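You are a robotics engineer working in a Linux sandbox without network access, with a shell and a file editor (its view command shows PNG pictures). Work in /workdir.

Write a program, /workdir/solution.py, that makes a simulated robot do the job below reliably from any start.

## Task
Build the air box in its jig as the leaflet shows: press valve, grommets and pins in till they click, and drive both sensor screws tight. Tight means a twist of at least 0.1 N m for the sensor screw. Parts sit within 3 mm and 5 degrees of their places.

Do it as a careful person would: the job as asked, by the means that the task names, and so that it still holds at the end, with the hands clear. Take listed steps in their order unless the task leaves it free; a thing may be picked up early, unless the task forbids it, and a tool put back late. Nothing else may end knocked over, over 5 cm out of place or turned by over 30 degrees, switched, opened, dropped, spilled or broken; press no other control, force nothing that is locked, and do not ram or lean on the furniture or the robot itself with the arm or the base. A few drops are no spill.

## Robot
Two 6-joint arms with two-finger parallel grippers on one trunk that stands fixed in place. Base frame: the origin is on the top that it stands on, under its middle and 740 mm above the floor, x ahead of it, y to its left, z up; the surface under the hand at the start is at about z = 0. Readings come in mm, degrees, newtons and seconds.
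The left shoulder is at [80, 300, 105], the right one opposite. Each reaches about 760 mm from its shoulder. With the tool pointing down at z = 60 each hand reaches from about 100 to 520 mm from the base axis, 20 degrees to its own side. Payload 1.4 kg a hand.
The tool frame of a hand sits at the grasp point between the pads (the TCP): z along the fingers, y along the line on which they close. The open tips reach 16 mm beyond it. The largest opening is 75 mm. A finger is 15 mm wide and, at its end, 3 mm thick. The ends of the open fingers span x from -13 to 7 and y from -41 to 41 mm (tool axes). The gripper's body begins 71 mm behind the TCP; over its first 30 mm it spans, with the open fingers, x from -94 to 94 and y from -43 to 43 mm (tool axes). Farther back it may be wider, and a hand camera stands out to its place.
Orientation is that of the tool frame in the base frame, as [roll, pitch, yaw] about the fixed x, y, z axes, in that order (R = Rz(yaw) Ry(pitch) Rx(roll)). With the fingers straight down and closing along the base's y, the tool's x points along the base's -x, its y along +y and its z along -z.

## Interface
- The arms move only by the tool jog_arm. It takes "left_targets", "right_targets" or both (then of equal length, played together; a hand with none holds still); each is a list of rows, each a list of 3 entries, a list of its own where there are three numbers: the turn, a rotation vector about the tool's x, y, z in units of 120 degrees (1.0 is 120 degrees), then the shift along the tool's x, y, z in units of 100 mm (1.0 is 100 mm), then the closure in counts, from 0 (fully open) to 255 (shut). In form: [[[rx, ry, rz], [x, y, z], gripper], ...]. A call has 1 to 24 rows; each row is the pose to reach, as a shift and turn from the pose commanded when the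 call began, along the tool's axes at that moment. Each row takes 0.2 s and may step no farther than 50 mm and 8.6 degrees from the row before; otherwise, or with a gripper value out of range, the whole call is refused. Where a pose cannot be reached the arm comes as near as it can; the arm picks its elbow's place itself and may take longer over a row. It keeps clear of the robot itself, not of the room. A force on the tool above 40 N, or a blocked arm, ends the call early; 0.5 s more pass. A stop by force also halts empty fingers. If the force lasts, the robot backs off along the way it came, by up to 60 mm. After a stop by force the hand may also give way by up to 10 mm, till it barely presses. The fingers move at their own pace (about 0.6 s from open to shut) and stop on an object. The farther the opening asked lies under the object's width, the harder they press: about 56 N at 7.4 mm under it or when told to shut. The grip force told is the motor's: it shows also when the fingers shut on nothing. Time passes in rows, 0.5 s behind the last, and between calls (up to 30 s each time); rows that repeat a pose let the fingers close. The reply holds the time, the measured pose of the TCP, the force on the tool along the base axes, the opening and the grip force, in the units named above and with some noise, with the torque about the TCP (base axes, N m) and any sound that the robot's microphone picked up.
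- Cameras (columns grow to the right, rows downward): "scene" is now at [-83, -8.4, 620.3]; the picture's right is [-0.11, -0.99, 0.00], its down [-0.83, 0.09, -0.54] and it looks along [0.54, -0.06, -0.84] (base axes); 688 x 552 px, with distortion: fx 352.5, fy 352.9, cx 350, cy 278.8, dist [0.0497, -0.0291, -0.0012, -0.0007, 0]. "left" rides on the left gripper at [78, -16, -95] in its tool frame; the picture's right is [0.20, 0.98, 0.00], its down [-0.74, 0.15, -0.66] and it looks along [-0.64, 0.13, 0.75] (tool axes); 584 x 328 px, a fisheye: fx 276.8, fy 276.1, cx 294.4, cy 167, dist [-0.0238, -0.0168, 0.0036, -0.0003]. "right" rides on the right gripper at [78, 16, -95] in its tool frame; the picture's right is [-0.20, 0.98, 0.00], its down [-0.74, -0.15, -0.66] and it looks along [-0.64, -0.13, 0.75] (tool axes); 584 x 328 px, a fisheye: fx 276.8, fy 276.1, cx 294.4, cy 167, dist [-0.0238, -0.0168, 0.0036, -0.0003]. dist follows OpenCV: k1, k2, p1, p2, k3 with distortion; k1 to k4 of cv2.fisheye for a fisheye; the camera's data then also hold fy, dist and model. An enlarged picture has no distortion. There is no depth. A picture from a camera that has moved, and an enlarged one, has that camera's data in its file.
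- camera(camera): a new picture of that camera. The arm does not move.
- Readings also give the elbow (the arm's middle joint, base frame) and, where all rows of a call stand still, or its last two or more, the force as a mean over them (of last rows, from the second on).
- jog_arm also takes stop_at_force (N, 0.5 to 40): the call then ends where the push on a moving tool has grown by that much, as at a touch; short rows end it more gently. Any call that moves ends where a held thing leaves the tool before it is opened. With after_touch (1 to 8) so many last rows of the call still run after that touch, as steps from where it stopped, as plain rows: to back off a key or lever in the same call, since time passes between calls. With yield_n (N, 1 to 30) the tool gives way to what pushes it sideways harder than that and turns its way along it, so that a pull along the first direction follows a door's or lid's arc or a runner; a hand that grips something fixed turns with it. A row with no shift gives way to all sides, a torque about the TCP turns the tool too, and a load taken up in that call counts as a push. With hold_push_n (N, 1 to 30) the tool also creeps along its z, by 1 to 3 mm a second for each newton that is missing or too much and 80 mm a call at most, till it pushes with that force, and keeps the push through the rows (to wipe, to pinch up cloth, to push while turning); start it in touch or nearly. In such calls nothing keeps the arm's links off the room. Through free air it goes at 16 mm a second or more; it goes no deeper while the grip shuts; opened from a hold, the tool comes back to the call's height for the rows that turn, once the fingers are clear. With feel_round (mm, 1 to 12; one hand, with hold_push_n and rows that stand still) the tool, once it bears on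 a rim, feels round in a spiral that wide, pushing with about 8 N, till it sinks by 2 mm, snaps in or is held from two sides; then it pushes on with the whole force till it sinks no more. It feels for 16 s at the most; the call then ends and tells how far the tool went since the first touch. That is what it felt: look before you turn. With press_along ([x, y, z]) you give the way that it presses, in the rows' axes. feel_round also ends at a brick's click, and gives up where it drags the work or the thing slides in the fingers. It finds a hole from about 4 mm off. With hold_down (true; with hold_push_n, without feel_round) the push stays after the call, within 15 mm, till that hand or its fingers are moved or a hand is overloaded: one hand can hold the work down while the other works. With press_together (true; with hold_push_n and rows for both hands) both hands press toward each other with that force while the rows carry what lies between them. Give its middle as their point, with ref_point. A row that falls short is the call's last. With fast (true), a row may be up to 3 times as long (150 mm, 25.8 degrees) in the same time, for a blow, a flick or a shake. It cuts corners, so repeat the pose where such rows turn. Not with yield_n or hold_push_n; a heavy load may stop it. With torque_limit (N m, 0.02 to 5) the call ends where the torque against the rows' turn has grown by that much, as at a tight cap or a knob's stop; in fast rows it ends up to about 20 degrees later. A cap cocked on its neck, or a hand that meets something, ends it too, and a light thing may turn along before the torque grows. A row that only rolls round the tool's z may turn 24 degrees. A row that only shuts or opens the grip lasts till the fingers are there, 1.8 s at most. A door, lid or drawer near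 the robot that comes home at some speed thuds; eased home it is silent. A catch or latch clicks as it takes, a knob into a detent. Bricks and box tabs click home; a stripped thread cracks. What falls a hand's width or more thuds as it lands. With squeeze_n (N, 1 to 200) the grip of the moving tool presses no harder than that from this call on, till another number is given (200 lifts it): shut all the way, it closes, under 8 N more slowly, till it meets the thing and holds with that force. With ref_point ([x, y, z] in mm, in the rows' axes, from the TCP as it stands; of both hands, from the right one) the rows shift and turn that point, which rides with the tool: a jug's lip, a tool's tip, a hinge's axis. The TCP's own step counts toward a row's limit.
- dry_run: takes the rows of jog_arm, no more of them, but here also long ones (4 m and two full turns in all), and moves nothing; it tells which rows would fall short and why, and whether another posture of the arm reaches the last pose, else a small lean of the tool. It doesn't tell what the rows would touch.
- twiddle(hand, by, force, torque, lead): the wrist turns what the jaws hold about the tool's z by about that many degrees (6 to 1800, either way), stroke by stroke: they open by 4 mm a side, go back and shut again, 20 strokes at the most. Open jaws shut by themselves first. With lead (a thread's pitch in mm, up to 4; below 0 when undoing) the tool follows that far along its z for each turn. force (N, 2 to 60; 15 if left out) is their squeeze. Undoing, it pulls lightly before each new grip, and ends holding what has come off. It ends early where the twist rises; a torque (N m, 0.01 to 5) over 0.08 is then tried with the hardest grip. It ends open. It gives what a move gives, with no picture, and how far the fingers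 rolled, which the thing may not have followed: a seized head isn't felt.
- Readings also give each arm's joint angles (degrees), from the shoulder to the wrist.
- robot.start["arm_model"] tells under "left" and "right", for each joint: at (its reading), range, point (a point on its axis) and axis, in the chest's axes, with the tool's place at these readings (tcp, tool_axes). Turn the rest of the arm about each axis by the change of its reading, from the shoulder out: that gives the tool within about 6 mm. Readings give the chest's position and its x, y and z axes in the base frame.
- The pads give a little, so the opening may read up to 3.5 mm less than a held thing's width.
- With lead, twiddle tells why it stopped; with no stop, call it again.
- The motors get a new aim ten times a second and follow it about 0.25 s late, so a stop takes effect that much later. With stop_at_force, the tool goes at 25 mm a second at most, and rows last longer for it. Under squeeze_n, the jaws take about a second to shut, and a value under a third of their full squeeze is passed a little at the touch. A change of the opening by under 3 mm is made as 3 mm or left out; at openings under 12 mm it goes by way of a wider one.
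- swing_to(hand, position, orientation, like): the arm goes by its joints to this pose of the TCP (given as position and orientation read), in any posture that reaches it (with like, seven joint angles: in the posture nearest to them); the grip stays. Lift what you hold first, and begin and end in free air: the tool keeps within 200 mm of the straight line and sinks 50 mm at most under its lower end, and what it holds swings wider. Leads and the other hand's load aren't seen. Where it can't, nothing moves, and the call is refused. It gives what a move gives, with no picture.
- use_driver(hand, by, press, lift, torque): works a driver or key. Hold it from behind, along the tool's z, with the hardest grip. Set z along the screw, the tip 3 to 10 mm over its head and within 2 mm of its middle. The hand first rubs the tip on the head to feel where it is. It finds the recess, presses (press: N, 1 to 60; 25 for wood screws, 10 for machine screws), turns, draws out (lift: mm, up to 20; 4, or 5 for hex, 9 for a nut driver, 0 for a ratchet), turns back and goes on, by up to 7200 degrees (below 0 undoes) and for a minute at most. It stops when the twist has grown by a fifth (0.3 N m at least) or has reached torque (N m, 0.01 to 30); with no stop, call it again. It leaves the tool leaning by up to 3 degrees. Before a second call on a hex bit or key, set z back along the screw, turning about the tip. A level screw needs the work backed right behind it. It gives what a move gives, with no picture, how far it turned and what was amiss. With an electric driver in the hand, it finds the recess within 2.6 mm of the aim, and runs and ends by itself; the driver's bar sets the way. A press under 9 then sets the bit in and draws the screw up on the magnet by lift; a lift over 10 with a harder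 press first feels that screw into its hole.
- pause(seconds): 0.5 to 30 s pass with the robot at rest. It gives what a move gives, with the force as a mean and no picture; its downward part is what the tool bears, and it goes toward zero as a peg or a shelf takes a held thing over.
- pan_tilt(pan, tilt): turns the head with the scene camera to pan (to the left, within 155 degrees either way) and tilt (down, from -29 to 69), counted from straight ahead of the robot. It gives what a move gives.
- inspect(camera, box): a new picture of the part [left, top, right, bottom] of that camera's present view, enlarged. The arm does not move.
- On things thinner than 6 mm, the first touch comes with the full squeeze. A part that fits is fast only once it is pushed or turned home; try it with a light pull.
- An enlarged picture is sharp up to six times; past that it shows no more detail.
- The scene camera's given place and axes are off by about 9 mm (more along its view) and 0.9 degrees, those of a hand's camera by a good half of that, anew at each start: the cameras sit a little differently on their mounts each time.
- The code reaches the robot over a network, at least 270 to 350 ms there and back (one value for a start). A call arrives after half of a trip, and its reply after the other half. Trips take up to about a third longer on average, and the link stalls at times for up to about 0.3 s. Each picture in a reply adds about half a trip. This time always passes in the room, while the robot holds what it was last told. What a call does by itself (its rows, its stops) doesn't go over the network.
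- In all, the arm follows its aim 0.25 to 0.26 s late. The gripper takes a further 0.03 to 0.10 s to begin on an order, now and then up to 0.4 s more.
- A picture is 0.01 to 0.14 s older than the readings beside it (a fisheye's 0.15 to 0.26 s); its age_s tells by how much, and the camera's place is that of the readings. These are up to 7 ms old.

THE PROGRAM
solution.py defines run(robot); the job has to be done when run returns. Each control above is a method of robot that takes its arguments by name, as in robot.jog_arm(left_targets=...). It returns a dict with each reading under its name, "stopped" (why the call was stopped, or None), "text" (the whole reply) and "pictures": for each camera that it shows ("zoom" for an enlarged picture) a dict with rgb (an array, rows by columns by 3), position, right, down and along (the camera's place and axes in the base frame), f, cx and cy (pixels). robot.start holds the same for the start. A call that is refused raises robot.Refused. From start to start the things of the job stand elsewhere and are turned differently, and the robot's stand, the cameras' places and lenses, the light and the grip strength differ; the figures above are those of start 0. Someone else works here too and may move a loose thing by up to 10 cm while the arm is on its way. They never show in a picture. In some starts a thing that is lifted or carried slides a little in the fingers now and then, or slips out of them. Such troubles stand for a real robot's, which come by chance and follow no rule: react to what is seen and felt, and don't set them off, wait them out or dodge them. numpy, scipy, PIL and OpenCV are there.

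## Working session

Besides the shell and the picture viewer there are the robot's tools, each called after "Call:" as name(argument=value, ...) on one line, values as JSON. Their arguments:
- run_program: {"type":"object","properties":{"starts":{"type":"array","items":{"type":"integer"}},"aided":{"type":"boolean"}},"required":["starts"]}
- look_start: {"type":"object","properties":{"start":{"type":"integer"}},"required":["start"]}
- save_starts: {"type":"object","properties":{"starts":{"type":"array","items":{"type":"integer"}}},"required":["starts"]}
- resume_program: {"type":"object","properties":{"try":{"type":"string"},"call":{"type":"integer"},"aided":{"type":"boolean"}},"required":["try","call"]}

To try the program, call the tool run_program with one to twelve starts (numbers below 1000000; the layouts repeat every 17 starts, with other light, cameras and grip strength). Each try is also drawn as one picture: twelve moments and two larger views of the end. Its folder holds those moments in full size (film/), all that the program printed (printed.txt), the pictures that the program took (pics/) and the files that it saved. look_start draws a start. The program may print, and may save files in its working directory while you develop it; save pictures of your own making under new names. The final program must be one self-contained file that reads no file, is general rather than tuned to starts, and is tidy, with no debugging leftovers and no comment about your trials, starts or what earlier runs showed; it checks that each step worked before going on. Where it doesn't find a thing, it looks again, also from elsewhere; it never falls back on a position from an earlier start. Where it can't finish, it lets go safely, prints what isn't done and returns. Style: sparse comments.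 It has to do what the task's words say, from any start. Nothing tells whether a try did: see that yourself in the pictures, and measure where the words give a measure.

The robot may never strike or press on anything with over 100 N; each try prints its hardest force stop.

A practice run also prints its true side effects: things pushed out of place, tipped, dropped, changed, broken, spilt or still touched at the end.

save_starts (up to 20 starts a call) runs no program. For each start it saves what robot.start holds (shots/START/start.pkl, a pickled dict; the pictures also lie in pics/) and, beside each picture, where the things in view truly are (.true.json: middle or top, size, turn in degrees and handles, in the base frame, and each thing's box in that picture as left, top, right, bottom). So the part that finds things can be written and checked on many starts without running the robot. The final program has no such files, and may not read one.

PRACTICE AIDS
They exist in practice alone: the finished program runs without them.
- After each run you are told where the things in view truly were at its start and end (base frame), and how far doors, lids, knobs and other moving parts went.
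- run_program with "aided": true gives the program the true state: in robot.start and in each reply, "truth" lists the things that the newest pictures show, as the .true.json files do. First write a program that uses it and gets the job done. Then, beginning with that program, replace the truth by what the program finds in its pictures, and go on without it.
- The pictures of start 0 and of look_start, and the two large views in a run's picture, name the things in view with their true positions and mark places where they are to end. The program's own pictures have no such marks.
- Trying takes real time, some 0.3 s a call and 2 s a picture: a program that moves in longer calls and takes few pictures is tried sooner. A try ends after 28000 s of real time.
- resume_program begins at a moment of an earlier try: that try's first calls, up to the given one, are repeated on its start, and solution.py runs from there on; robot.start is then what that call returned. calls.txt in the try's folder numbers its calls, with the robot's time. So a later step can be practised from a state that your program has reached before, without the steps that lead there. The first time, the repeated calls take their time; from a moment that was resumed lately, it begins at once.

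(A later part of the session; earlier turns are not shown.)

```bash
cd /workdir && cat src/e_arm.py; sed -n 95,182p src/c_models.py
```

```text
# ---------------------------------------------------------------- the arms

LOW, HIGH = np.array([-148, -88, 2, -88, -88, -118.]), np.array([148, 118, 175, 88, 88, 118.])
FOREARM, TOOL = np.array([-60, 0, 245.]), np.array([44, 0, 166.3])
STIFFNESS = np.array([80, 80, 80, 10, 10, 10.])
FRICTION = np.array([.4, 1, .8, .7, .55, .5])
PLAY = np.array([.14, .05, .02, .05, .05, .05])
OPEN = 75.
SUBSETS = [used for n in range(1, 7) for used in itertools.combinations(range(6), n)]


def hinge(axis, angles, offset):
    """Poses that are shifted by offset and then turned about one of their axes."""
    T = np.zeros(np.shape(angles) + (4, 4))
    i, j = (axis + 1) % 3, (axis + 2) % 3
    T[..., axis, axis] = T[..., 3, 3] = 1
    T[..., i, i] = T[..., j, j] = np.cos(angles * DEG)
    T[..., j, i] = np.sin(angles * DEG)
    T[..., i, j] = -T[..., j, i]
    T[..., :3, 3] = offset
    return T


def links(side, q):
    """The frames at the six joints and at the tool, for any number of joint vectors."""
    a, b, c, d, e, f = np.moveaxis(np.asarray(q, float), -1, 0)
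    steps = [hinge(2, a, (60, 300 * side, 105.1)), hinge(1, b, (20, 0, 0)), hinge(1, c, (0, 0, 264)),
             hinge(1, d, FOREARM), hinge(0, -e, (0, 0, 74)), hinge(2, f, (0, 0, 0)), pose(TOOL)]
    return list(itertools.accumulate(steps, np.matmul))


def solve(side, T):
    """Joint angles for any number of tool poses; nan where out of reach."""
    R = T[..., :3, :3]
    wrist = T[..., :3, 3] - R @ TOOL - (60, 300 * side, 105.1)
    a = np.arctan2(wrist[..., 1], wrist[..., 0])
    cos, sin = np.cos(a)[..., None], np.sin(a)[..., None]
    ahead, across = cos * R[..., 0, :] + sin * R[..., 1, :], cos * R[..., 1, :] - sin * R[..., 0, :]
    e = np.arcsin(np.clip(across[..., 2], -1, 1))
    f = np.arctan2(across[..., 0], across[..., 1])
    pitch = np.arctan2(ahead[..., 2], R[..., 2, 2])
    r = np.hypot(wrist[..., 0], wrist[..., 1]) - 20 - 74 * np.sin(pitch)
    z = wrist[..., 2] - 74 * np.cos(pitch)
    length = norm(FOREARM)
    k = (r * r + z * z - 264 ** 2 - length ** 2) / (2 * 264 * length)
    bend = np.arccos(np.where(np.abs(k) < 1, k, np.nan))
    b = np.arctan2(r, z) - np.arctan2(length * np.sin(bend), 264 + length * k)
    c = bend - math.atan2(FOREARM[0], FOREARM[2])
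    return wrap(np.stack([a, b, c, pitch - b - c, e, f], -1) / DEG)


def leeway(q):
    """How far the joints are from their stops and the elbow from being straight."""
    room = np.minimum(np.minimum(q - LOW, HIGH - q).min(-1), np.minimum(q[..., 2] - 26, 82 - np.abs(q[..., 4])))
    return np.nan_to_num(room, nan=-99.)


def jacobian(frames, point):
    """The nudge of a point on the tool for a degree at each joint."""
    axes = np.stack([sign * F[..., :3, k] for F, k, sign in zip(frames, (2, 1, 1, 1, 0, 2), (1, 1, 1, 1, -1, 1))], -2)
    arms = np.stack([point - F[..., :3, 3] for F in frames[:6]], -2)
    return np.swapaxes(np.concatenate([np.cross(axes, arms) * DEG, axes], -1), -1, -2)


def wind_up(frames, force, point):
    """How much farther the joints must be sent for a point of the tool to push with this force."""
    return force @ jacobian(frames, point)[..., :3, :] / (1000 * DEG * DEG * STIFFNESS)


def carried(lever):
    """Turns a nudge about one point into the same nudge about a point this far off."""
    M = np.eye(6)
    M[:3, 3:] = np.cross(np.eye(3), lever).T * DEG
    return M


def holding_torques(frames):
    masses = [(1.5, 2, (0, 0, 0)), (1., 2, FOREARM / 2), (.45, 3, (0, 0, 10)), (.4, 5, (0, 0, 35)), (.9, 6, (-25, 0, -95))]
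    torques = np.zeros(6)
    for k, (mass, link, point) in enumerate(masses):
        point = (frames[1][:3, 3] + frames[2][:3, 3]) / 2 if k == 0 else apply(frames[link], point)
        torques[:k + 2] -= (9.81e-3 * mass / DEG * jacobian(frames, point)[2])[:k + 2]
    return torques


def tool_pose(reply, name):
    return pose(reply[name + '_position'], Rotation.from_euler('xyz', reply[name + '_orientation'], degrees=True).as_matrix())


def rows_for(moves, openings):
    """Rows for the robot, with turns that go on past half a turn without a jump."""
    rows, turn = [], np.zeros(3)
    for move, opening in zip(moves, openings):
        v = rotvec(move)
        turn = min(v, v - 360 * unit(v), key=lambda x: norm(x - turn))
        rows.append([(turn / 120).tolist(), (move[:3, 3] / 100).tolist(), round(255 * (1 - np.clip(opening / OPEN, 0, 1)))])
    return rows


def camera_pose(picture):
    axes = np.column_stack([picture['right'], picture['down'], picture['along']])
    return pose(picture['position'], Rotation.from_matrix(axes).as_matrix())


class Setback(Exception):
    """A step failed in a way that a new look may mend."""


class Stopped(Setback):
    """A move ended early."""


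class Arm:
    """One arm: its readings, a filter for where it truly is, and moves that allow for its soft joints.

    The filter holds joint offsets, give under the arm's weight, a nudge of the base, a nudge of the tool
    in its own axes, and what is left over near the present posture.
    """
    OFFSETS, GIVE, BASE, MOUNT, LOCAL = slice(0, 6), slice(6, 10), slice(10, 16), slice(16, 22), slice(22, 28)
    LEFT_OVER = np.array([.7, .7, .7, .15, .15, .15])

    def __init__(self, robot, name):
        self.robot, self.name, self.side = robot, name, 1 if name == 'left' else -1
        self.x = np.zeros(28)
        self.x[self.GIVE] = .06, .03, .22, .3
        self.P = np.diag(np.square(np.r_[.7, .5, .5, 2, 2.5, 2.5, .06, .06, .15, .2, 7, 7, 2, .4, .6, .7,
                                         1.2, .6, 1.2, .5, .5, .5, self.LEFT_OVER]))
        self.lens = robot.start['pictures'][name]
        self.eye = self.given_eye = inv(tool_pose(robot.start, name)) @ camera_pose(self.lens)
        self.q, self.way = None, np.zeros(6)
        self.drag, self.drag_cov = np.c_[np.zeros(6), FRICTION], np.array([np.diag([.25, .2]) ** 2] * 6)
        self.held, self.calibrated, self.in_step = None, False, False
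        self.opening, self.sounds, self.refused = OPEN, '', []
        self.read(robot.start)
        self.aim = self.q.copy()

    def read(self, reply):
        j = reply[self.name + '_joint angles']
        self.track(np.array([-self.side * j[0], j[1], j[3], j[4], self.side * (j[5] - 90), -self.side * j[6]]),
                   tool_pose(reply, self.name))
        self.width, self.twist = reply[self.name + '_width'], reply[self.name + '_moment'][2]

    def track(self, q, T):
        """Takes the joint readings q, made finer by the tool's pose as read."""
        frames = links(self.side, q)
        J = jacobian(frames, T[:3, 3]) / np.array([[.1]] * 3 + [[.05]] * 3)
        q = q + np.linalg.solve(J.T @ J + 400 * np.eye(6), J.T @ (between(frames[-1], T) / ([.1] * 3 + [.05] * 3)))
        if self.q is not None:
            self.way = np.clip(self.way + (q - self.q) / .15, -1, 1)
            keep = np.ones(28)
            keep[self.LOCAL] = math.exp(-norm((q - self.q) * [2, 2, 2, 1, 1, .5]) / 120)
            self.x *= keep
            self.P *= np.outer(keep, keep)
            self.P[self.LOCAL, self.LOCAL] += np.diag(self.LEFT_OVER ** 2 * (1 - keep[-1] ** 2))
        self.q = q

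    def model(self, q, way=0.):
        """The true tool pose at these readings, and how it changes with the filter's state."""
        torques = holding_torques(links(self.side, q))[1:5]
        frames = links(self.side, q + self.x[self.OFFSETS] + np.r_[0, self.x[self.GIVE] * torques, 0] - PLAY * way)
        foot = pose(frames[0][:3, 3])
        T = nudged(foot, self.x[self.BASE]) @ inv(foot) @ frames[-1] @ nudged(np.eye(4), self.x[self.MOUNT])
        J = jacobian(frames, frames[-1][:3, 3])
        return nudged(T, self.x[self.LOCAL]), np.hstack(
            [J, J[:, 1:5] * torques, carried(T[:3, 3] - foot[:3, 3]), np.kron(np.eye(2), T[:3, :3]), np.eye(6)])

    @property
    def T(self):
        return self.model(self.q, self.way)[0]

    @property
    def offsets(self):
        """About what must be added to the readings to give the joints' true angles."""
        return self.x[self.OFFSETS] + np.r_[0, self.x[self.GIVE] * (5, 4, .3, 0), 0]

    @property
    def ends(self):
        """What must go before and after a pose of the nominal arm to give the true one."""
        foot = pose((60, 300 * self.side, 105))
        return nudged(foot, self.x[self.BASE]) @ inv(foot), nudged(np.eye(4), self.x[self.MOUNT])

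    def frames(self, q):
        """Nearly the true frames of the joints and the tool, for any number of readings."""
        base, mount = self.ends
        *frames, tool = links(self.side, q + self.offsets)
        return [base @ frame for frame in frames] + [base @ tool @ mount]

    def reach(self, T):
        """Nearly the readings for any number of true tool poses."""
        base, mount = self.ends
        return solve(self.side, inv(base) @ T @ inv(mount)) - self.offsets

    def joints(self, T, way=0.):
        """The readings at which the tool is truly at T."""
        q = rough = self.reach(T)
        for _ in range(3):
            if not np.isnan(q).any():
                q = q + rough - self.reach(self.model(q, way)[0])
        return q

    def camera(self):
        """The camera's pose, its covariance, and how it changes with the filter's state."""
        T, J = self.model(self.q, self.way)
        J = carried(T[:3, :3] @ self.eye[:3, 3]) @ J
        return T @ self.eye, J @ self.P @ J.T, J

    def picture(self, centre, radius=math.inf):
        """A view from the hand's camera that takes in a ball, or as much round its middle as there is."""
        p, size = apply(inv(self.camera()[0]), centre), np.array(self.lens['rgb'].shape[1::-1])
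        half = np.clip(self.lens['f'] * radius / norm(p), size[0] / 12, size[1] / 2)
        middle = (self.lens['cx'], self.lens['cy']) + self.lens['f'] * angle(p, UP) * DEG * unit(p[:2])
        middle = np.clip(middle, half + (50, 0), size - half - (50, 0))
        zoom = self.robot.inspect(camera=self.name, box=np.r_[middle - half, middle + half].tolist())['pictures']['zoom']
        T = camera_pose(zoom) @ inv(self.given_eye)
        if norm(between(links(self.side, self.q)[-1], T)) > .4:
            self.track(solve(self.side, T), T)
        T, cov, _ = self.camera()
        view = View(zoom, T)
        view.cov = cov
        return view

    def learn(self, seen, cov):
        """Takes in a camera pose that was fitted with camera() as its prior."""
        T, prior, J = self.camera()
        gain = self.P @ J.T @ np.linalg.inv(prior)
        self.x += gain @ between(T, seen)
        self.P += gain @ (cov - prior) @ gain.T

    def call(self, control, **arguments):
        try:
            reply = getattr(self.robot, control)(**arguments)
        except self.robot.Refused as refusal:
            self.aim, self.in_step = self.q.copy(), False
            raise Stopped(str(refusal)) from None
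        self.read(reply)
        self.sounds += ''.join(line for line in reply['text'].splitlines() if line.startswith('heard'))
        if reply['stopped'] or 'out of reach' in reply['text']:
            self.aim, self.in_step = self.q.copy(), False
            self.drag_cov[:, 0, 0] += 1
            raise Stopped(reply['stopped'] or 'out of reach')

    def play(self, aims, openings=None):
        """Sends the joints through these aims, one for each row, with more rows where a step is too long."""
        self.fall_in()
        rows, last = [], self.aim
        for aim, opening in zip(aims, openings or [self.opening] * len(aims)):
            aim = np.clip(aim, LOW + .3, HIGH - .3)
            for n in itertools.count(1):
                path = np.linspace(last, aim, n + 1)
                poses = links(self.side, path)[-1]
                if all(norm(d[:3]) < 46 and norm(d[3:]) < 8.3 for d in map(between, poses, poses[1:])):
                    break
            rows += [(q, T, opening) for q, T in zip(path[1:], poses[1:])]
            last = aim
        for first in range(0, len(rows), 24):
            path, poses, widths = zip(*rows[first:first + 24])
            targets = rows_for(inv(links(self.side, self.aim)[-1]) @ np.array(poses), widths)
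            self.aim, self.opening = path[-1], widths[-1]
            self.call('jog_arm', **{self.name + '_targets': targets})

    def check(self, path, opening):
        """Asks whether the robot's own guard lets these postures pass, and remembers the first that it doesn't."""
        self.fall_in()
        rows = rows_for(inv(links(self.side, self.aim)[-1]) @ links(self.side, path)[-1], [opening] * len(path))
        short = re.search(r'row (\d+): the arm would meet', self.robot.dry_run(**{self.name + '_targets': rows})['text'])
        if short:
            self.refused.append(path[int(short[1]) - 1])
            raise Setback('the arm would meet the robot')

    def fall_in(self):
        """After a stop the motors' aim is not known; a move to a pose given outright sets it again."""
        if not self.in_step:
            T = links(self.side, self.q)[-1]
            self.aim, self.in_step, self.drag[:, 0] = self.q.copy(), True, 0
            with suppress(Stopped):
                self.call('swing_to', hand=self.name, position=T[:3, 3].tolist(),
                          orientation=Rotation.from_matrix(T[:3, :3]).as_euler('xyz', degrees=True).tolist())

    def fingers(self, opening):
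        self.play([self.aim], [opening])

    def lag(self, way):
        """How far the aim must lead each joint for it to move this way."""
        return self.drag[:, 0] + way * self.drag[:, 1]

    def steer(self, path, rest=2, free=True, push=0., opening=None):
        """Follows joint readings, a row for each, then rests. Without a push, it ends with the joints at ease."""
        before, path = self.q, np.array(path)
        steps = np.diff(np.vstack([before, path]), axis=0)
        ways, way = [], np.zeros(6)
        for step in steps[::-1]:
            way = np.where(np.abs(step) > .03, np.sign(step), way)
            ways.insert(0, way)
        for k in range(1, len(ways)):
            ways[k] = np.where(ways[k] == 0, ways[k - 1], ways[k])
        aims = [q + self.lag(way) + push for q, way in zip(path, ways)]
        last = aims[-1]
        aims += [last] * rest + ([] if np.any(push) else [path[-1] + self.lag(0)])
        self.play(aims, None if opening is None else [opening] * len(aims))
        travel = np.abs(steps).sum(0)
        self.drag_cov += np.minimum(travel.max() / 25, 1) * np.diag([.2, .06]) ** 2 + np.diag([.04, .02]) ** 2
        for j in np.nonzero(ways[-1] * free)[0]:
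            h = np.array([1, ways[-1][j]])
            gain = self.drag_cov[j] @ h / (h @ self.drag_cov[j] @ h + (.08 + .01 * min(travel.max(), 15)) ** 2)
            self.drag[j] += gain * np.clip(last[j] - self.q[j] - h @ self.drag[j], -1, 1)
            self.drag_cov[j] -= np.outer(gain, h @ self.drag_cov[j])
            self.way[j] = ways[-1][j]

    def line(self, T, step=12., **options):
        """A straight move of the tool, from where it is."""
        start, d = self.T, between(self.T, T)
        n = math.ceil(max(norm(d[:3]) / step, norm(d[3:]) / 6, 1))
        way = np.clip((self.joints(T) - self.q) / .15 + self.way, -1, 1)
        path = np.array([self.joints(nudged(start, d * k / n), way) for k in range(1, n + 1)])
        if np.isnan(path).any():
            raise Stopped('out of reach')
        self.steer(np.where(np.abs(path - self.q).max(0) < .12, self.q, path), **options)

    def settle(self, T, point=(1, 0, 12), weights=None, within=.5, tries=5):
        """Brings a point of the tool to its place at T with as few joints as will do; gives what it is still off by.

        A joint cannot slide by less than a few tenths of a degree, so it backs off and comes again.
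        """
        weights = np.diag([1, 1, 1, .25, .25, .25]) if weights is None else weights
        for attempt in range(tries + 1):
            here = self.T @ pose(point)
            d = weights @ between(here, T @ pose(point))
            if attempt == tries or norm(d) < within:
                return norm(d)
            J = weights @ jacobian(self.frames(self.q), here[:3, 3])
            options = []
            for used in map(list, SUBSETS):
                step = np.zeros(6)
                step[used] = np.linalg.solve(J[:, used].T @ J[:, used] + .01 * np.eye(len(used)), J[:, used].T @ d)
                options.append((norm(np.r_[J @ step - d, .13 * J[:, used].ravel()]) + .02 * len(used), step, used))
            _, step, used = min(options, key=lambda o: o[0])
            way = np.zeros(6)
            way[used] = np.where(np.abs(step) > .45, np.sign(step), np.where(self.way < 0, -1, 1))[used]
            goal = self.q + step + PLAY * (way - self.way) * np.abs(way)
            back = np.where((goal - self.q) * way > .45, self.q, goal - .55 * way)
            self.steer([back] * 2 * bool(np.any(back != self.q)) + [goal])
def cover_shape():
    s = Shape(2)
    s.box(-98, 98, -68, 68, 7, 11, 12.5)
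    s.block(-93, 93, -63, 63, 0, 7, 8)
    s.solid(outline(-93, 93, -63, 63, 11, 8, 1), outline(-74, 74, -44, 44, 39, 8, 1))
    s.loop(outline(-93, 93, -63, 63, 11, 8))
    for lug in LUGS:
        s.lathe((*lug, 0), [(11, 7), (11, 13)])
        s.ring((*lug, 13), 5.1)
    s.box(-63, 5, -18, 18, 39, 65)
    s.block(5, 28, -18, 18, 39, 56)
    s.loop(outline(SOCKET[0] - 7.5, SOCKET[0] + 7.5, -7.2, 7.2, 65))
    for hole in SCREW_HOLES:
        s.ring((*hole, 65), 2.9)
    s.lathe((54, 0, 0), [(22, 39), (22, 79)])
    s.ring((54, 0, 79), 17.6)
    return s


def sensor_shape():
    s = Shape(.8)
    s.box(-29, 35, -11, 11, 0, 3.4)
    for x, y in SCREW_HOLES:
        s.ring((x - SOCKET[0], y, 3.4), 3.6)
    shoulder, top = outline(-11.6, 11.6, -11, 11, 21.7, 2, 1), outline(-9.6, 9.6, -9, 9, 23.7, .1, 1)
    s.prism(shoulder - [0, 0, 17.3], shoulder)
    s.solid(shoulder, top)
    s.loop(top[::2])
    s.box(-6.1, 6.1, -23.5, -11, 9, 20.6)
    s.box(-6.9, 6.9, -6, 6, -23.7, 0)
    return s


def turned(profile, rings=None, bore=0):
    s = Shape(.8)
    s.lathe((0, 0, 0), profile, rings=rings)
    if bore:
        s.ring((0, 0, profile[-1][1]), bore)
    return s


def pole_shape():
    s = Shape(20)
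    s.lathe((0, 0, 0), [(55, 0), (55, 16), (44, 16), (44, 60), (26, 60), (26, 160)])
    return s


def base_shape():
    s = Shape(2)
    for radius, low, high in ((40, 0, 60), (52, 60, 140)):
        s.block(-radius, radius, -radius, radius, low, high, .58 * radius)
    for a in (-1, 1):
        s.edge((35.5 * a, -90, 2), (35.5 * a, -35, 2))
        for y in (-90, -50):
            s.ring((20 * a, y, 2), 2.7)
    s.edge((-25, -100, 2), (25, -100, 2))
    return s


SHAPES = {name: shape.done() for name, shape in dict(
    jig=jig_shape(), rack=plate(115, 55, 18, 7, 3, RACK_HOLES), stand=stand_shape(), pole=pole_shape(), base=base_shape(),
    housing=housing_shape(), filter=filter_shape(), cover=cover_shape(), sensor=sensor_shape(),
    valve=turned([(5.8, -7.2), (7, -6), (7, 0), (11, 0), (11, 9.6), (9.5, 11)], (0, 2, 3, 4, 5)),
    grommet=turned([(8.6, -11), (10, -9.6), (10, 0), (14.5, 0), (14.5, 10), (9, 10), (9, 11.5)], (0, 3, 4, 6), 3.1),
    pin=turned([(2.6, -16), (4, -14.6), (4, 0), (8, 0), (8, 11.8), (6.8, 13)], (0, 2, 3, 5)),
    screw=turned([(1.9, -14), (2.9, -13), (2.9, 0), (5.4, 0), (5.4, 3), (4.3, 4.1)], (0, 2, 3, 5))).items()}

# ---------------------------------------------------------------- the hand

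# Sections of a finger as (z, back, front, thickness), from its tip up.
FINGER = np.array([[15.5, -4, 6.5, 2.8], [12, -7.5, 6.6, 3.3], [-12.3, -29, 7, 7.3], [-39, -55, 10, 16],
                   [-60, -94, 12, 25]])


def fingers_shape(width):
    s = Shape(1)
    for side in (-1, 1):
        def place(points):
            return (np.array(points, float) + [0, width / 2, 0]) * [1, side, 1]

        sections = [place(outline(back, front, 0, thick, z)) for z, back, front, thick in FINGER]
        for low, high in zip(sections, sections[1:]):
            s.solid(low, high)
        for ends in (((6.6, 2.9, 14), (6.7, 7.25, -12.3)), ((6.5, .8, 15), (6.5, 2.2, 15)),
                     ((5.5, 0, 14.7), (-3.5, 0, 14.2)), ((-6.8, 0, 12.1), (-16.8, 0, 1.5))):
            s.edge(*place(ends))
    s.block(-94, 14, -75, 75, -95, -60)
    return s.done()
```

```bash
cd /workdir && grep -h STEP runs/032_start10*/log.txt | cut -c1-120; free -m; nproc; df -h /workdir | tail -1; du -sh runs; cat /sys/fs/cgroup/memory.max 2>/dev/null; cat dev/eng.py dev/p1.py
```

```text
   0 STEP 0 find the parts robot 0s real 0s cpu 0s mem 109
  79 STEP 1 fit the housing robot 141s real 174s cpu 48s mem 516
 171 STEP 2 fit the valve robot 341s real 353s cpu 66s mem 516
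   0 STEP 0 find the parts robot 0s real 0s cpu 0s mem 110
   0 STEP 0 find the parts robot 0s real 0s cpu 0s mem 109
  91 STEP 1 fit the housing robot 132s real 184s cpu 50s mem 463
 203 STEP 2 fit the valve robot 329s real 379s cpu 80s mem 523
 885 STEP 3 fit the grommet robot 1441s real 1775s cpu 201s mem 533
 937 STEP 4 fit the grommet robot 1529s real 1878s cpu 206s mem 533
1088 STEP 5 fit the grommet robot 1771s real 2161s cpu 229s mem 533
1131 STEP 6 fit the filter robot 1857s real 2262s cpu 235s mem 533
   0 STEP 0 find the parts robot 0s real 0s cpu 0s mem 110
 217 STEP 1 fit the housing robot 276s real 360s cpu 92s mem 531
 361 STEP 2 fit the valve robot 599s real 649s cpu 124s mem 531
               total        used        free      shared  buff/cache   available
Mem:            3984         240        3830          13          75        3744
Swap:              0           0           0
2
/dev/vda        252G  3.3G   78G   5% /
1.6G	runs
import os,glob
for _f in sorted(glob.glob(''+os.environ.get('SRC','/workdir/src')+'/*.py')): exec(compile(open(_f).read(),_f,'exec'))
np.set_printoptions(precision=2,suppress=True,linewidth=200)
def overlay(view,things,others=(),gain=1,zoom=1):
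    im=(255*(view.rgb/255.)**(1/gain)).astype('u1')
    im=cv2.resize(im,None,fx=zoom,fy=zoom,interpolation=cv2.INTER_CUBIC)
    for t in things:
        p,u=view.visible(t,list(things)+list(others),3000)
        if len(p)==0: continue
        px,n=view.normals(apply(t.T,p),u@t.T[:3,:3].T); o,s=view.nearest_edges(px,n,1.5)
        for (x,y),a,b in zip((px+.5)*zoom-.5,o,s):
            cv2.circle(im,(int(x*16),int(y*16)),8*zoom+6,(0,255,255) if abs(a)<1.2 and b>.1 else (255,0,255),-1,cv2.LINE_AA,4)
    return im
from lay import *
import time
class R: start=pickle.load(open('/workdir/shots/0/start.pkl','rb'))
def show(legs,kind):
    out=[]
    for n,(a,k,T) in enumerate(legs):
        G=GRIPS[kind].poses[k]
        out.append(f"{a.name[0]}{angle(G[:3,2],-UP):.0f}"+(f"@{T[:2,3].round().astype(int).tolist()}".replace(' ','') if n<len(legs)-1 else ''))
    return ' '.join(out)
def scene(s):
    job=Job(R); b=job.bench
    b.things+=plates(s)[:3]+[x for x in map(from_truth,truth(s)) if x]
    for t in truth(s):
        if t['name'] not in NAMES and 'driver' not in t['name']:
            x=Shape(50); x.block(-t['size'][0]/2,t['size'][0]/2,-t['size'][1]/2,t['size'][1]/2,0,t['foot_top_z'][1]); b.things.append(Thing(x.done(),pose((*t['centre'][:2],0),rz(t['yaw'])),'x'))
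    dx,dy=SHIFT[s]; b.mat[105:275,(1100-700+dy)//4:(1100+500+dy)//4]=True
    return job,b
if __name__=='__main__':
  for s in map(int,sys.argv[1:]):
    t0=time.time(); job,b=scene(s); jig=b.one('jig'); out=[]
    for t in list(job.in_the_way()):
        out.append('mv'+t.kind[:3]); r=job.plan(t,job.spots(t))
        if r is None: out.append(f'!!clear {t.kind}'); continue
        t.T=r[1][-1][2]
    for seat in SEATS:
        c=b.loose(seat.kind)
        if not c: continue
        t=c[0]; goal=job.home(seat)
        r=job.plan(t,job.goals(seat)); g=b.ground(t)
        if r is None:
            out.append(f'!!{t.kind}{t.middle.round()}({[int(np.isfinite(grip_costs(a,t.kind,T,g,*h)).sum()) for T,h in ((t.T,()),(goal,(seat.push,seat.lift))) for a in job.hands]})')
        elif r[0]>11 or len(r[1])>1: out.append(f'{t.kind[:3]} {r[0]:.0f} '+show(r[1],t.kind)+(' TILT' if angle(r[1][-1][2][:3,2],UP)>2 else ''))
        t.T=goal; b.fitted.append(t)
    print(s,f'{time.time()-t0:.0f}s',' | '.join(out),flush=True)
```

```bash
cd /workdir && cat src/f_plan.py
```

```text
# ---------------------------------------------------------------- grips

TIP = np.array([[6.5, 0, 15.5], [-4, 0, 15.5], [-7.5, 0, 12]])
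PAD = np.array([1., 0, 8])
# Round parts as radius and height of the head, and radius and length of the shank.
HEADS = {'valve': (11, 11, 7, 7.2), 'grommet': (14.5, 10.8, 10, 11), 'pin': (8, 13, 4, 16), 'screw': (5.4, 4.1, 2.9, 14)}
NARROW = 5
ROUND_SCREW = 2 * HEADS['screw'][0] + NARROW


def hand_outline():
    """Points on the shut hand and wrist as x, y, z, the finger that carries them and their class of margin."""
    points = []
    for z in np.r_[15.5, 12:-13:-4, -20:-61:-8]:
        back, front, thick = (np.interp(-z, -FINGER[:, 0], FINGER[:, k]) for k in (1, 2, 3))
        points += [(x, side * y, z, side, 1 + (z < -15)) for x in np.linspace(back, front, 2 + (z > 15) + 2 * (z < -15))
                   for y in (0, thick) for side in (-1, 1)]
    points += [(x, y, z, 0, 3) for x in np.linspace(-94, 12, 6) for y in np.linspace(-43, 43, 5) for z in (-66, -95)]
    points += [(x, y, z, 0, 3) for x, z in ((35, -85), (55, -85), (78, -90), (95, -88), (106, -108), (95, -128))
               for y in (-34, -11, 11, 34)]
    points += [(30 * math.cos(t) - 44, 30 * math.sin(t), z, 0, 3) for t in np.arange(8) * math.pi / 4
               for z in (-115, -140, -165)]
    return np.array(points)


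HAND = hand_outline()


def hand_points(opening):
    return HAND[:, :3] + np.multiply.outer(np.multiply.outer(opening / 2, HAND[:, 3]), (0, 1, 0))


def opening_for(kind, width):
    return np.minimum(width + (16 if kind in LARGE else 10 if kind == 'screw' else 12), OPEN)


class Grips:
    """Tool poses in a part's frame with their widths and costs, and the turns that leave the part the same."""

    def __init__(self, grips, turns=(0,), clear_of=None):
        if clear_of:
            grips = [g for g in grips if clear_of.distance(apply(g[0], hand_points(g[1] + 8))).min() > 1]
        self.poses, self.widths, self.costs = map(np.array, zip(*grips))
        self.angles, self.turns = turns, np.array([pose(R=rz(a)) for a in turns])


def reaching(R, centre, beyond):
    """A tool pose with its pads at a point on a lying part's axis and its tips no farther than beyond past the axis."""
    tool = centre - R @ PAD
    side = np.sign(R[0, 2])
    tool[0] -= side * max(0, (side * (tool + TIP @ R.T)[:, 0]).max() - beyond)
    return pose(tool, R)


def round_grips(radius, height, shank, length):
    """Grips across a round head from all angles, and some across the shank or end to end that only serve to carry."""
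    grips, flat = [], height < 5
    beyond = radius - min(2, .15 * radius)
    ways = [(lean, beyond, 0.) for lean in range(-175, 181, 5)] + [(lean, 2.8, 1.5) for lean in range(30, 60, 5) if flat]
    for lean, past, cost in ways:
        T = reaching(ry(180 + lean), np.array([0, 0, height / 2]), past)
        tips = apply(T, TIP)[:, 2]
        T[2, 3] += max(0, (-4 if flat else 2) - tips.min()) * (abs(lean) < 70)
        T[2, 3] -= max(0, tips.max() - height + 2) * (abs(lean) > 110)
        grips.append((T, 2 * radius, cost))
    past = shank if flat else beyond
    for flip in (0, 180):
        endwise = reaching(ry(90) @ rz(90 + flip), np.array([0, 0, (height - length) / 2]), past - 1)
        grips += [(endwise @ pose((-x, 0, 0)), height + length, 5 + x) for x in (0, 3.5)]
        if length > 12:
            grips += [(reaching(ry(90 + lean) @ rz(flip), np.array([0, 0, -.62 * length]), past - .7), 2 * shank, 6.)
                      for lean in (-30, -15, 0, 15)]
    return Grips(grips, np.arange(0, 360, 7.5 if flat else 15))


def side_grips(centre, width, turn, floor, most, cost=0., depths=(0,)):
    """Grips that close level across a place, leaning by up to most either way, with the tips above floor."""
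    grips = []
    for flip, depth, lean in itertools.product((0, 180), depths, np.arange(-most, most + 1, 7.5)):
        R = rz(turn + flip) @ ry(180 + lean)
        tool = centre - R @ (PAD - depth * UP)
        tool[2] += max(0, floor - (tool + TIP @ R.T)[:, 2].min())
        grips.append((pose(tool, R), width, cost - .1 * depth))
    return grips


def on_tips(foot, R, x, width=0.):
    """A tool pose whose fingers' lowest corner is level with foot, and whose end is over it at x."""
    tool = foot - R @ (x, 0, TIP[0, 2])
    tool[2] += foot[2] - (tool + TIP @ R.T)[:, 2].min() + abs(R[2, 1]) * (width / 2 + FINGER[0, 3])
    return pose(tool, R)


GRIPS = {kind: round_grips(*sizes) for kind, sizes in HEADS.items()}
GRIPS['housing'] = Grips(
    [g for a in (-1, 1) for g in side_grips(np.array([0, 65.8 * a, 60]), 3.6, 0, 57, 37.5)
     + side_grips(np.array([96.5 * a, 0, 60]), 3.2, 90, 57, 37.5, 3)] + side_grips(np.array([0, 83, 26]), 38, 90, 10, 7.5, 4),
    clear_of=SHAPES['housing'])
GRIPS['filter'] = Grips(side_grips(np.array([0, 0, 46]), 12, 0, 41, 52.5)
                        + side_grips(np.array([0, 0, 46]), 50, 90, 41, 52.5, 1), (0, 180), SHAPES['filter'])
GRIPS['cover'] = Grips(side_grips(np.array([-6, 0, 50]), 36, 0, 42, 60) + side_grips(np.array([54, 0, 65]), 44, 90, 59, 60, 1.5),
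                       clear_of=SHAPES['cover'])
GRIPS['sensor'] = Grips(side_grips(np.array([0, 0, 14]), 23.2, 90, 7, 90, 0, (0, -5))
                        + side_grips(np.array([0, -6.2, 14]), 34.5, 0, 7, 90, 1, (0, -5)))
# The shut fingers with their lowest corner on the origin.
TOUCHES = Grips([(on_tips(np.zeros(3), ry(180 + lean), np.interp(lean, (-10, 10), (6.5, -4))), 0, 0.)
                 for lean in range(-50, 51, 10)], np.arange(0, 360, 15))


def resting(kind, R):
    """A part turned by R, standing on a level plane with its middle over the origin."""
    shape = SHAPES[kind]
    return pose(np.r_[-(R @ shape.middle)[:2], -(shape.corners @ R[2]).min()], R)


def stable_turns(shape, centre):
    faces = np.unique(ConvexHull(shape.corners).equations.round(3), axis=0)
    feet = centre - faces[:, :3] * (faces @ np.r_[centre, 1])[:, None]
    downs = faces[(feet @ faces[:, :3].T + faces[:, 3]).max(1) < .2, :3]
    return [turn_onto(down + [1e-6, 0, 0], -UP) for down in downs]


RESTS = {kind: [resting(kind, R) for R in turns] for kind, turns in dict(
    **dict.fromkeys(PLATES + LARGE, [rz(0)]), sensor=stable_turns(SHAPES['sensor'], np.array([0, -1, 7.])),
    valve=map(ry, (0, 180, 90, 77, 64)), grommet=map(ry, (0, 180, 90, 78, 66)), pin=map(ry, (90, 180)),
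    screw=map(ry, (78, 180))).items()}

# ---------------------------------------------------------------- room to move

MARGINS, GAPS = (0, 1, 4, 10, 25), np.array([0, 0, 2, 5, 40])
RISE = pose(UP) - pose()
CORNER, CELLS = np.array([-400, -1100]), np.array([1400, 2200])


def relief(thing):
    """The heights of a thing on the grid of cells, as its first cell and a patch."""
    corners = apply(thing.T, thing.shape.corners)
    first = np.floor(corners[:, :2].min(0)).astype(int) - 1
    patch = np.zeros(np.ceil(corners[:, :2].max(0)).astype(int) + 2 - first, np.float32)
    for planes, ball in zip(thing.shape.planes, thing.shape.balls):
        normals = planes[:, :3] @ thing.T[:3, :3].T
        ends, rise = planes[:, 3] + normals @ thing.T[:3, 3] + .3, np.where(np.abs(normals[:, 2]) < 1e-5, 1e-5, normals[:, 2])
        centre = apply(thing.T, ball[:3])[:2] - first
        (x0, y0), (x1, y1) = np.maximum(centre - ball[3] - 1, 0).astype(int), np.minimum(centre + ball[3] + 2, patch.shape).astype(int)
        x, y = np.ogrid[x0 + first[0]:x1 + first[0], y0 + first[1]:y1 + first[1]]
        z = ((ends - normals[:, 0] * x[..., None]) - normals[:, 1] * y[..., None]) / rise
        top, bottom = z[..., rise > 0].min(-1), z[..., rise < 0].max(-1)
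        patch[x0:x1, y0:y1] = np.maximum(patch[x0:x1, y0:y1], np.where(top >= bottom, top - .3, 0))
    return first - CORNER, patch


class Ground:
    """How high things stand on the bench, widened by each of the margins."""

    def __init__(self, things, unknown):
        self.heights = unknown.copy()
        for thing in things:
            if thing.relief is None or norm(between(thing.relief[0], thing.T)) > .3:
                thing.relief = thing.T, *relief(thing)
            _, (x, y), patch = thing.relief
            if min(x, y) >= 0 and np.all(np.add((x, y), patch.shape) <= CELLS):
                area = self.heights[x:x + patch.shape[0], y:y + patch.shape[1]]
                np.maximum(area, patch, out=area)
        self.maps = np.array([cv2.dilate(self.heights, np.ones((2 * m + 1,) * 2)) for m in MARGINS])

    def height(self, points, margin=1):
        x, y = np.moveaxis(np.clip(np.round(points[..., :2]).astype(int) - CORNER, 0, CELLS - 1), -1, 0)
        return self.maps[margin, x, y]

    def clearance(self, arm, q, opening, load=None, care=0):
        """How far the arm at each of these readings is from touching the bench or itself; care shifts the margins."""
        frames = arm.frames(q)
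        tool = frames[-1]
        hand = hand_points(np.broadcast_to(opening, len(q)))
        classes = HAND[:, 4].astype(int)
        if load is not None:
            hand = np.concatenate([hand, np.broadcast_to(load, (len(q), *load.shape))], 1)
            classes = np.r_[classes, np.ones(len(load), int)]
        points = hand @ tool[:, :3, :3].transpose(0, 2, 1) + tool[:, None, :3, 3]
        gaps = points[..., 2] - self.height(points, np.minimum(classes + care, 4)) - GAPS[classes]
        elbow, wrist, knuckle = (frame[:, None, :3, 3] for frame in frames[2:5])
        limbs = np.concatenate([elbow, (elbow + wrist) / 2, wrist, knuckle], 1)
        out = np.minimum(gaps.min(1), (limbs[..., 2] - self.height(limbs, 4) - GAPS[4]).min(1))
        return np.minimum(out, crowding(arm, q) - 50)


def crowding(arm, q):
    """How near the hand comes to the middle of the arm's own links, its foot or the pole."""
    frames = arm.frames(q)
    points = HAND[HAND[:, 2] > -130, :3][::3] @ frames[-1][:, :3, :3].transpose(0, 2, 1) + frames[-1][:, None, :3, 3]
    foot, shoulder, elbow, wrist = (frame[:, None, :3, 3] for frame in frames[:4])
    out = norm(points[..., :2], axis=-1).min(1) + 12
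    for a, b in ((foot * (1, 1, 0), foot), (shoulder, elbow), (elbow, wrist)):
        t = np.clip(np.sum((points - a) * (b - a), -1) / np.sum((b - a) ** 2, -1), 0, 1)
        out = np.minimum(out, norm(points - a - t[..., None] * (b - a), axis=-1).min(1))
    for posture in arm.refused:
        out[norm((q - posture) * (1, 1, 1, .7, .7, .4), axis=1) < 7] = 0
    return out


def climb(arm, q, heights):
    """Postures above q, leaning outward and drawn in as far as the wrist needs."""
    T, (out, axis) = arm.frames(q)[-1], rz(q[0]).T[:2]
    changes = sorted(itertools.product(range(0, 70, 2), (0, 15, 30, 60, 90)), key=lambda c: c[0] + c[1])
    poses = np.array([pose(T[:3, 3] - pull * out, rot(-lean * axis) @ T[:3, :3]) for lean, pull in changes])
    postures = [q]
    for height in heights:
        options = arm.reach(poses + height * RISE)
        options = options[leeway(options) > min(5, leeway(q) - .1)]
        postures.append(options[0] if len(options) else postures[-1])
    return postures


def resample(corners, step):
    """Joint angles along a chain of postures, about a step of the hand apart, and the way gone at each."""
    corners = np.array(corners)
    way = np.r_[0, np.cumsum(1e-6 + norm(np.diff(corners, axis=0) * (7, 7, 6, 5, 5, 4.5), axis=1))]
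    at = step(way[-1]) if callable(step) else np.linspace(0, way[-1], int(way[-1] / step) + 2)
    return np.array([np.interp(at, way, c) for c in corners.T]).T, at


def route(arm, start, goal, ground, opening, load):
    """A chain of postures that stays well clear of everything once it has left its ends, or None."""
    heights = (15, 30, 50, 75, 105, 140, 180, 230)
    up, down = climb(arm, start, heights), climb(arm, goal, heights)
    ends = np.minimum(ground.clearance(arm, np.array([start, goal]), opening, load), 0) - .5
    middle = np.array([0, -5, 85, 65, 0, 0.])
    chains = [up[:a + 1] + down[b::-1] for a in range(len(up)) for b in range(len(down))]
    chains += [up[:a + 1] + [np.r_[start[0], middle[1:]], np.r_[goal[0], middle[1:]]] + down[a::-1] for a in (3, 5, 8)]
    for chain in sorted(chains, key=lambda c: resample(c, 1e3)[1][-1]):
        path, _ = resample(chain, 14)
        tips = arm.frames(path)[-1][:, :3, 3]
        aside = np.minimum(*(norm((tips - end) * (1, 1, .05), axis=1) for end in tips[[0, -1]]))
        wide = ground.clearance(arm, path, opening, load, 3)
        if np.all((wide > np.minimum(30, .3 * aside)) | (aside < 40)) and np.all(
                ground.clearance(arm, path, opening, load) >= ends.min() + np.minimum(.4 * aside, 15)):
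            return chain


def grip_costs(arm, kind, T, ground, push=0., lift=30., grips=None, slack=0.):
    """What each grip, in each of the part's turns, costs with the part at T; inf where it can't be had."""
    grips = grips or GRIPS[kind]
    tools = T @ grips.turns[None] @ grips.poses[:, None]
    costs = np.full(tools.shape[:2], np.inf)
    k, s = np.nonzero((tools[..., 2, 2] < -.1) & (np.abs(tools[..., 2, 1]) < .45))
    tools = tools[k, s]
    q = arm.reach(tools)
    room = np.minimum(leeway(q), leeway(arm.reach(tools + lift * RISE)) + 2)
    if push:
        room = np.minimum(room, leeway(q + wind_up(arm.frames(q), -push * UP, tools[:, :3, 3])) + 2)
    keep = room > 3
    if keep.any():
        k, s, q, room, tools = (x[keep] for x in (k, s, q, room, tools))
        gap, tight = ground.clearance(arm, q, opening_for(kind, grips.widths[k])), np.zeros(len(q))
        for spare in (NARROW, 1):
            short = gap < -slack
            if short.any():
                gap[short] = ground.clearance(arm, q[short], grips.widths[k[short]] + spare, care=-1)
                tight += short * (1 + (spare < NARROW))
        lean = np.arccos(np.clip(-tools[:, 2, 2], -1, 1)) / DEG
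        sight = np.linspace(PAD, arm.eye[:3, 3], 14)[2:] @ tools[:, :3, :3].transpose(0, 2, 1) + tools[:, None, :3, 3]
        blind = np.any(ground.height(sight, 0) > sight[..., 2] + 8, 1)
        costs[k, s] = np.where(gap < -slack, np.inf, grips.costs[k] / 2 + (lean / 35) ** 2 + 40 * tools[:, 2, 1] ** 2
                               + 8 / room + .5 / (.3 + np.maximum(gap, 0)) - 2 * np.minimum(gap, 0)
                               + 3 * tight + 5 * blind + np.maximum(110 - crowding(arm, q), 0) / 8)
    return costs


def cheapest_way(arms, kind, start, goals, stops, ground, ready):
    """The legs (arm, grip, where to) that bring a part to one of its goals, by way of stops if need be.

    A goal is (cost, pose, push, lift); a stop is (pose at which it is let go, pose in which it comes to rest).
    The arm that is ready is preferred.
    """
    def costs(T, *how, **options):
        return np.concatenate([grip_costs(arm, kind, T, ground, *how, **options).min(1) + arm.handicap[kind]
                               + (arm is not ready) for arm in arms])

    leave, enter = [costs(start, slack=2.5)], [np.inf]
    finish = np.array([goal[0] + costs(*goal[1:]) for goal in goals])
    best = [(0., [])]
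    for extra in ([], stops):
        for release, rest in extra:
            enter.append(costs(release))
            leave.append(costs(rest) if np.isfinite(enter[-1]).any() else enter[-1])
            best.append((np.inf, []))
        for _ in range(3 * bool(extra)):
            reached = np.array([total + c for (total, _), c in zip(best, leave)])
            for n in range(1, len(best)):
                i, k = np.unravel_index(np.argmin(reached + enter[n]), reached.shape)
                if reached[i, k] + enter[n][k] + 6 < best[n][0]:
                    best[n] = reached[i, k] + enter[n][k] + 6, best[i][1] + [(k, extra[n - 1][0])]
        totals = np.array([total + c for (total, _), c in zip(best, leave)])[:, None] + finish
        i, g, k = np.unravel_index(np.argmin(totals), totals.shape)
        if totals[i, g, k] < 12 or extra is stops:
            break
    if not np.isfinite(totals[i, g, k]):
        return None
    count = len(GRIPS[kind].poses)
    return totals[i, g, k], [(arms[k // count], k % count, T) for k, T in best[i][1] + [(k, goals[g][1])]]


def free_spots(ground, mat, radius, arms, keep_off, most=7):
    """Bare places on the mat where the arms work well, spread out, the roomiest first."""
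    step = 4
    free = (mat & (ground.maps[2, ::step, ::step] < 1)).astype(np.uint8)
    room = step * cv2.distanceTransform(free, cv2.DIST_L2, 5)
    tall = step * cv2.distanceTransform((ground.maps[2, ::step, ::step] < 30).astype(np.uint8), cv2.DIST_L2, 5)
    cells = np.argwhere(room > radius + 14)
    spots, room, tall = cells * step + CORNER, room[tuple(cells.T)], tall[tuple(cells.T)]
    reach = np.array([norm(spots - (60, 300 * arm.side), axis=1) for arm in arms])
    merit = np.minimum(room - radius, 50) + .5 * np.minimum(tall, 120) + .6 * np.minimum(norm(spots - keep_off, axis=1), 230)
    chosen = []
    for zone in itertools.islice(itertools.cycle([reach.max(0)] + list(reach)), most):
        value = merit - np.maximum(np.abs(zone - 290) - 50, 0)
        if len(value) and value.max() > 0:
            chosen.append(spots[value.argmax()])
            merit = merit - 3 * np.maximum(90 - norm(spots - chosen[-1], axis=1), 0)
    return chosen


def stops_for(kind, spots):
    """Where a part may be set down on its way, as (pose when let go, pose at rest)."""
    yaws = range(0, 360, 45)
    if kind in ('valve', 'grommet'):
        poses = [(ry(0), ry(0))] + [(rz(yaw) @ ry(tilt), rz(yaw) @ ry(90)) for yaw in yaws for tilt in (90, 102)]
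    elif kind in HEADS:
        poses = [(rz(yaw) @ RESTS[kind][0][:3, :3],) * 2 for yaw in yaws]
    else:
        poses = [(rz(yaw) @ R,) * 2 for yaw in yaws for R in [rx(0), rx(-90)][:1 + (kind == 'sensor')]]
    return [tuple(shifted(resting(kind, R), (*spot, 0)) for R in pair) for spot in spots for pair in poses]


def widest_stroke(arm, foot, ground):
    """The cost and the tool's poses of the best clockwise turn of the fingers round a screw that stands at foot."""
    step, best = 4, (np.inf, None)
    outward = unit(np.cross(foot - (60, 300 * arm.side, 0), UP))
    for lean, x, tilt in itertools.product(range(-55, 51, 5), (-3.5, -1, 1.5, 4), (0, 4, 8)):
        start = on_tips(foot, ry(180 + lean), x)
        rise = apply(start, (x, 0, TIP[0, 2]))[2] - foot[2] + 5 * math.sin(tilt * DEG)
        if rise > 2.1 or x + 6.5 * math.sin(lean * DEG) > 5.5:
            continue
        tools = np.array([on_tips(foot, rot(tilt * outward) @ rz(-yaw) @ start[:3, :3], x, 11) for yaw in range(0, 360, step)])
        q = arm.reach(tools)
        good = (leeway(q) > 1.5) & (leeway(arm.reach(tools + 9 * RISE)) > 0)
        if good.any():
            good[good] = (ground.clearance(arm, q[good], ROUND_SCREW, care=-1) > -.6) & (crowding(arm, q[good]) > 75)
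        for count in range(15, 4, -1):
            windows = (np.arange(len(tools))[:, None] + np.arange(count)) % len(tools)
            windows = windows[good[windows].all(1) & (np.abs(np.diff(q[windows], axis=1)).max((1, 2)) < 20)]
            if len(windows):
                room = np.minimum(leeway(q)[windows].min(1), 8)
                cost = 2 * rise + .3 * tilt + abs(lean) / 30 - .2 * room.max() - 10 * math.log(count - 2.5)
                best = min(best, (cost, tools[windows[room.argmax()]]), key=lambda b: b[0])
                break
    return best
```

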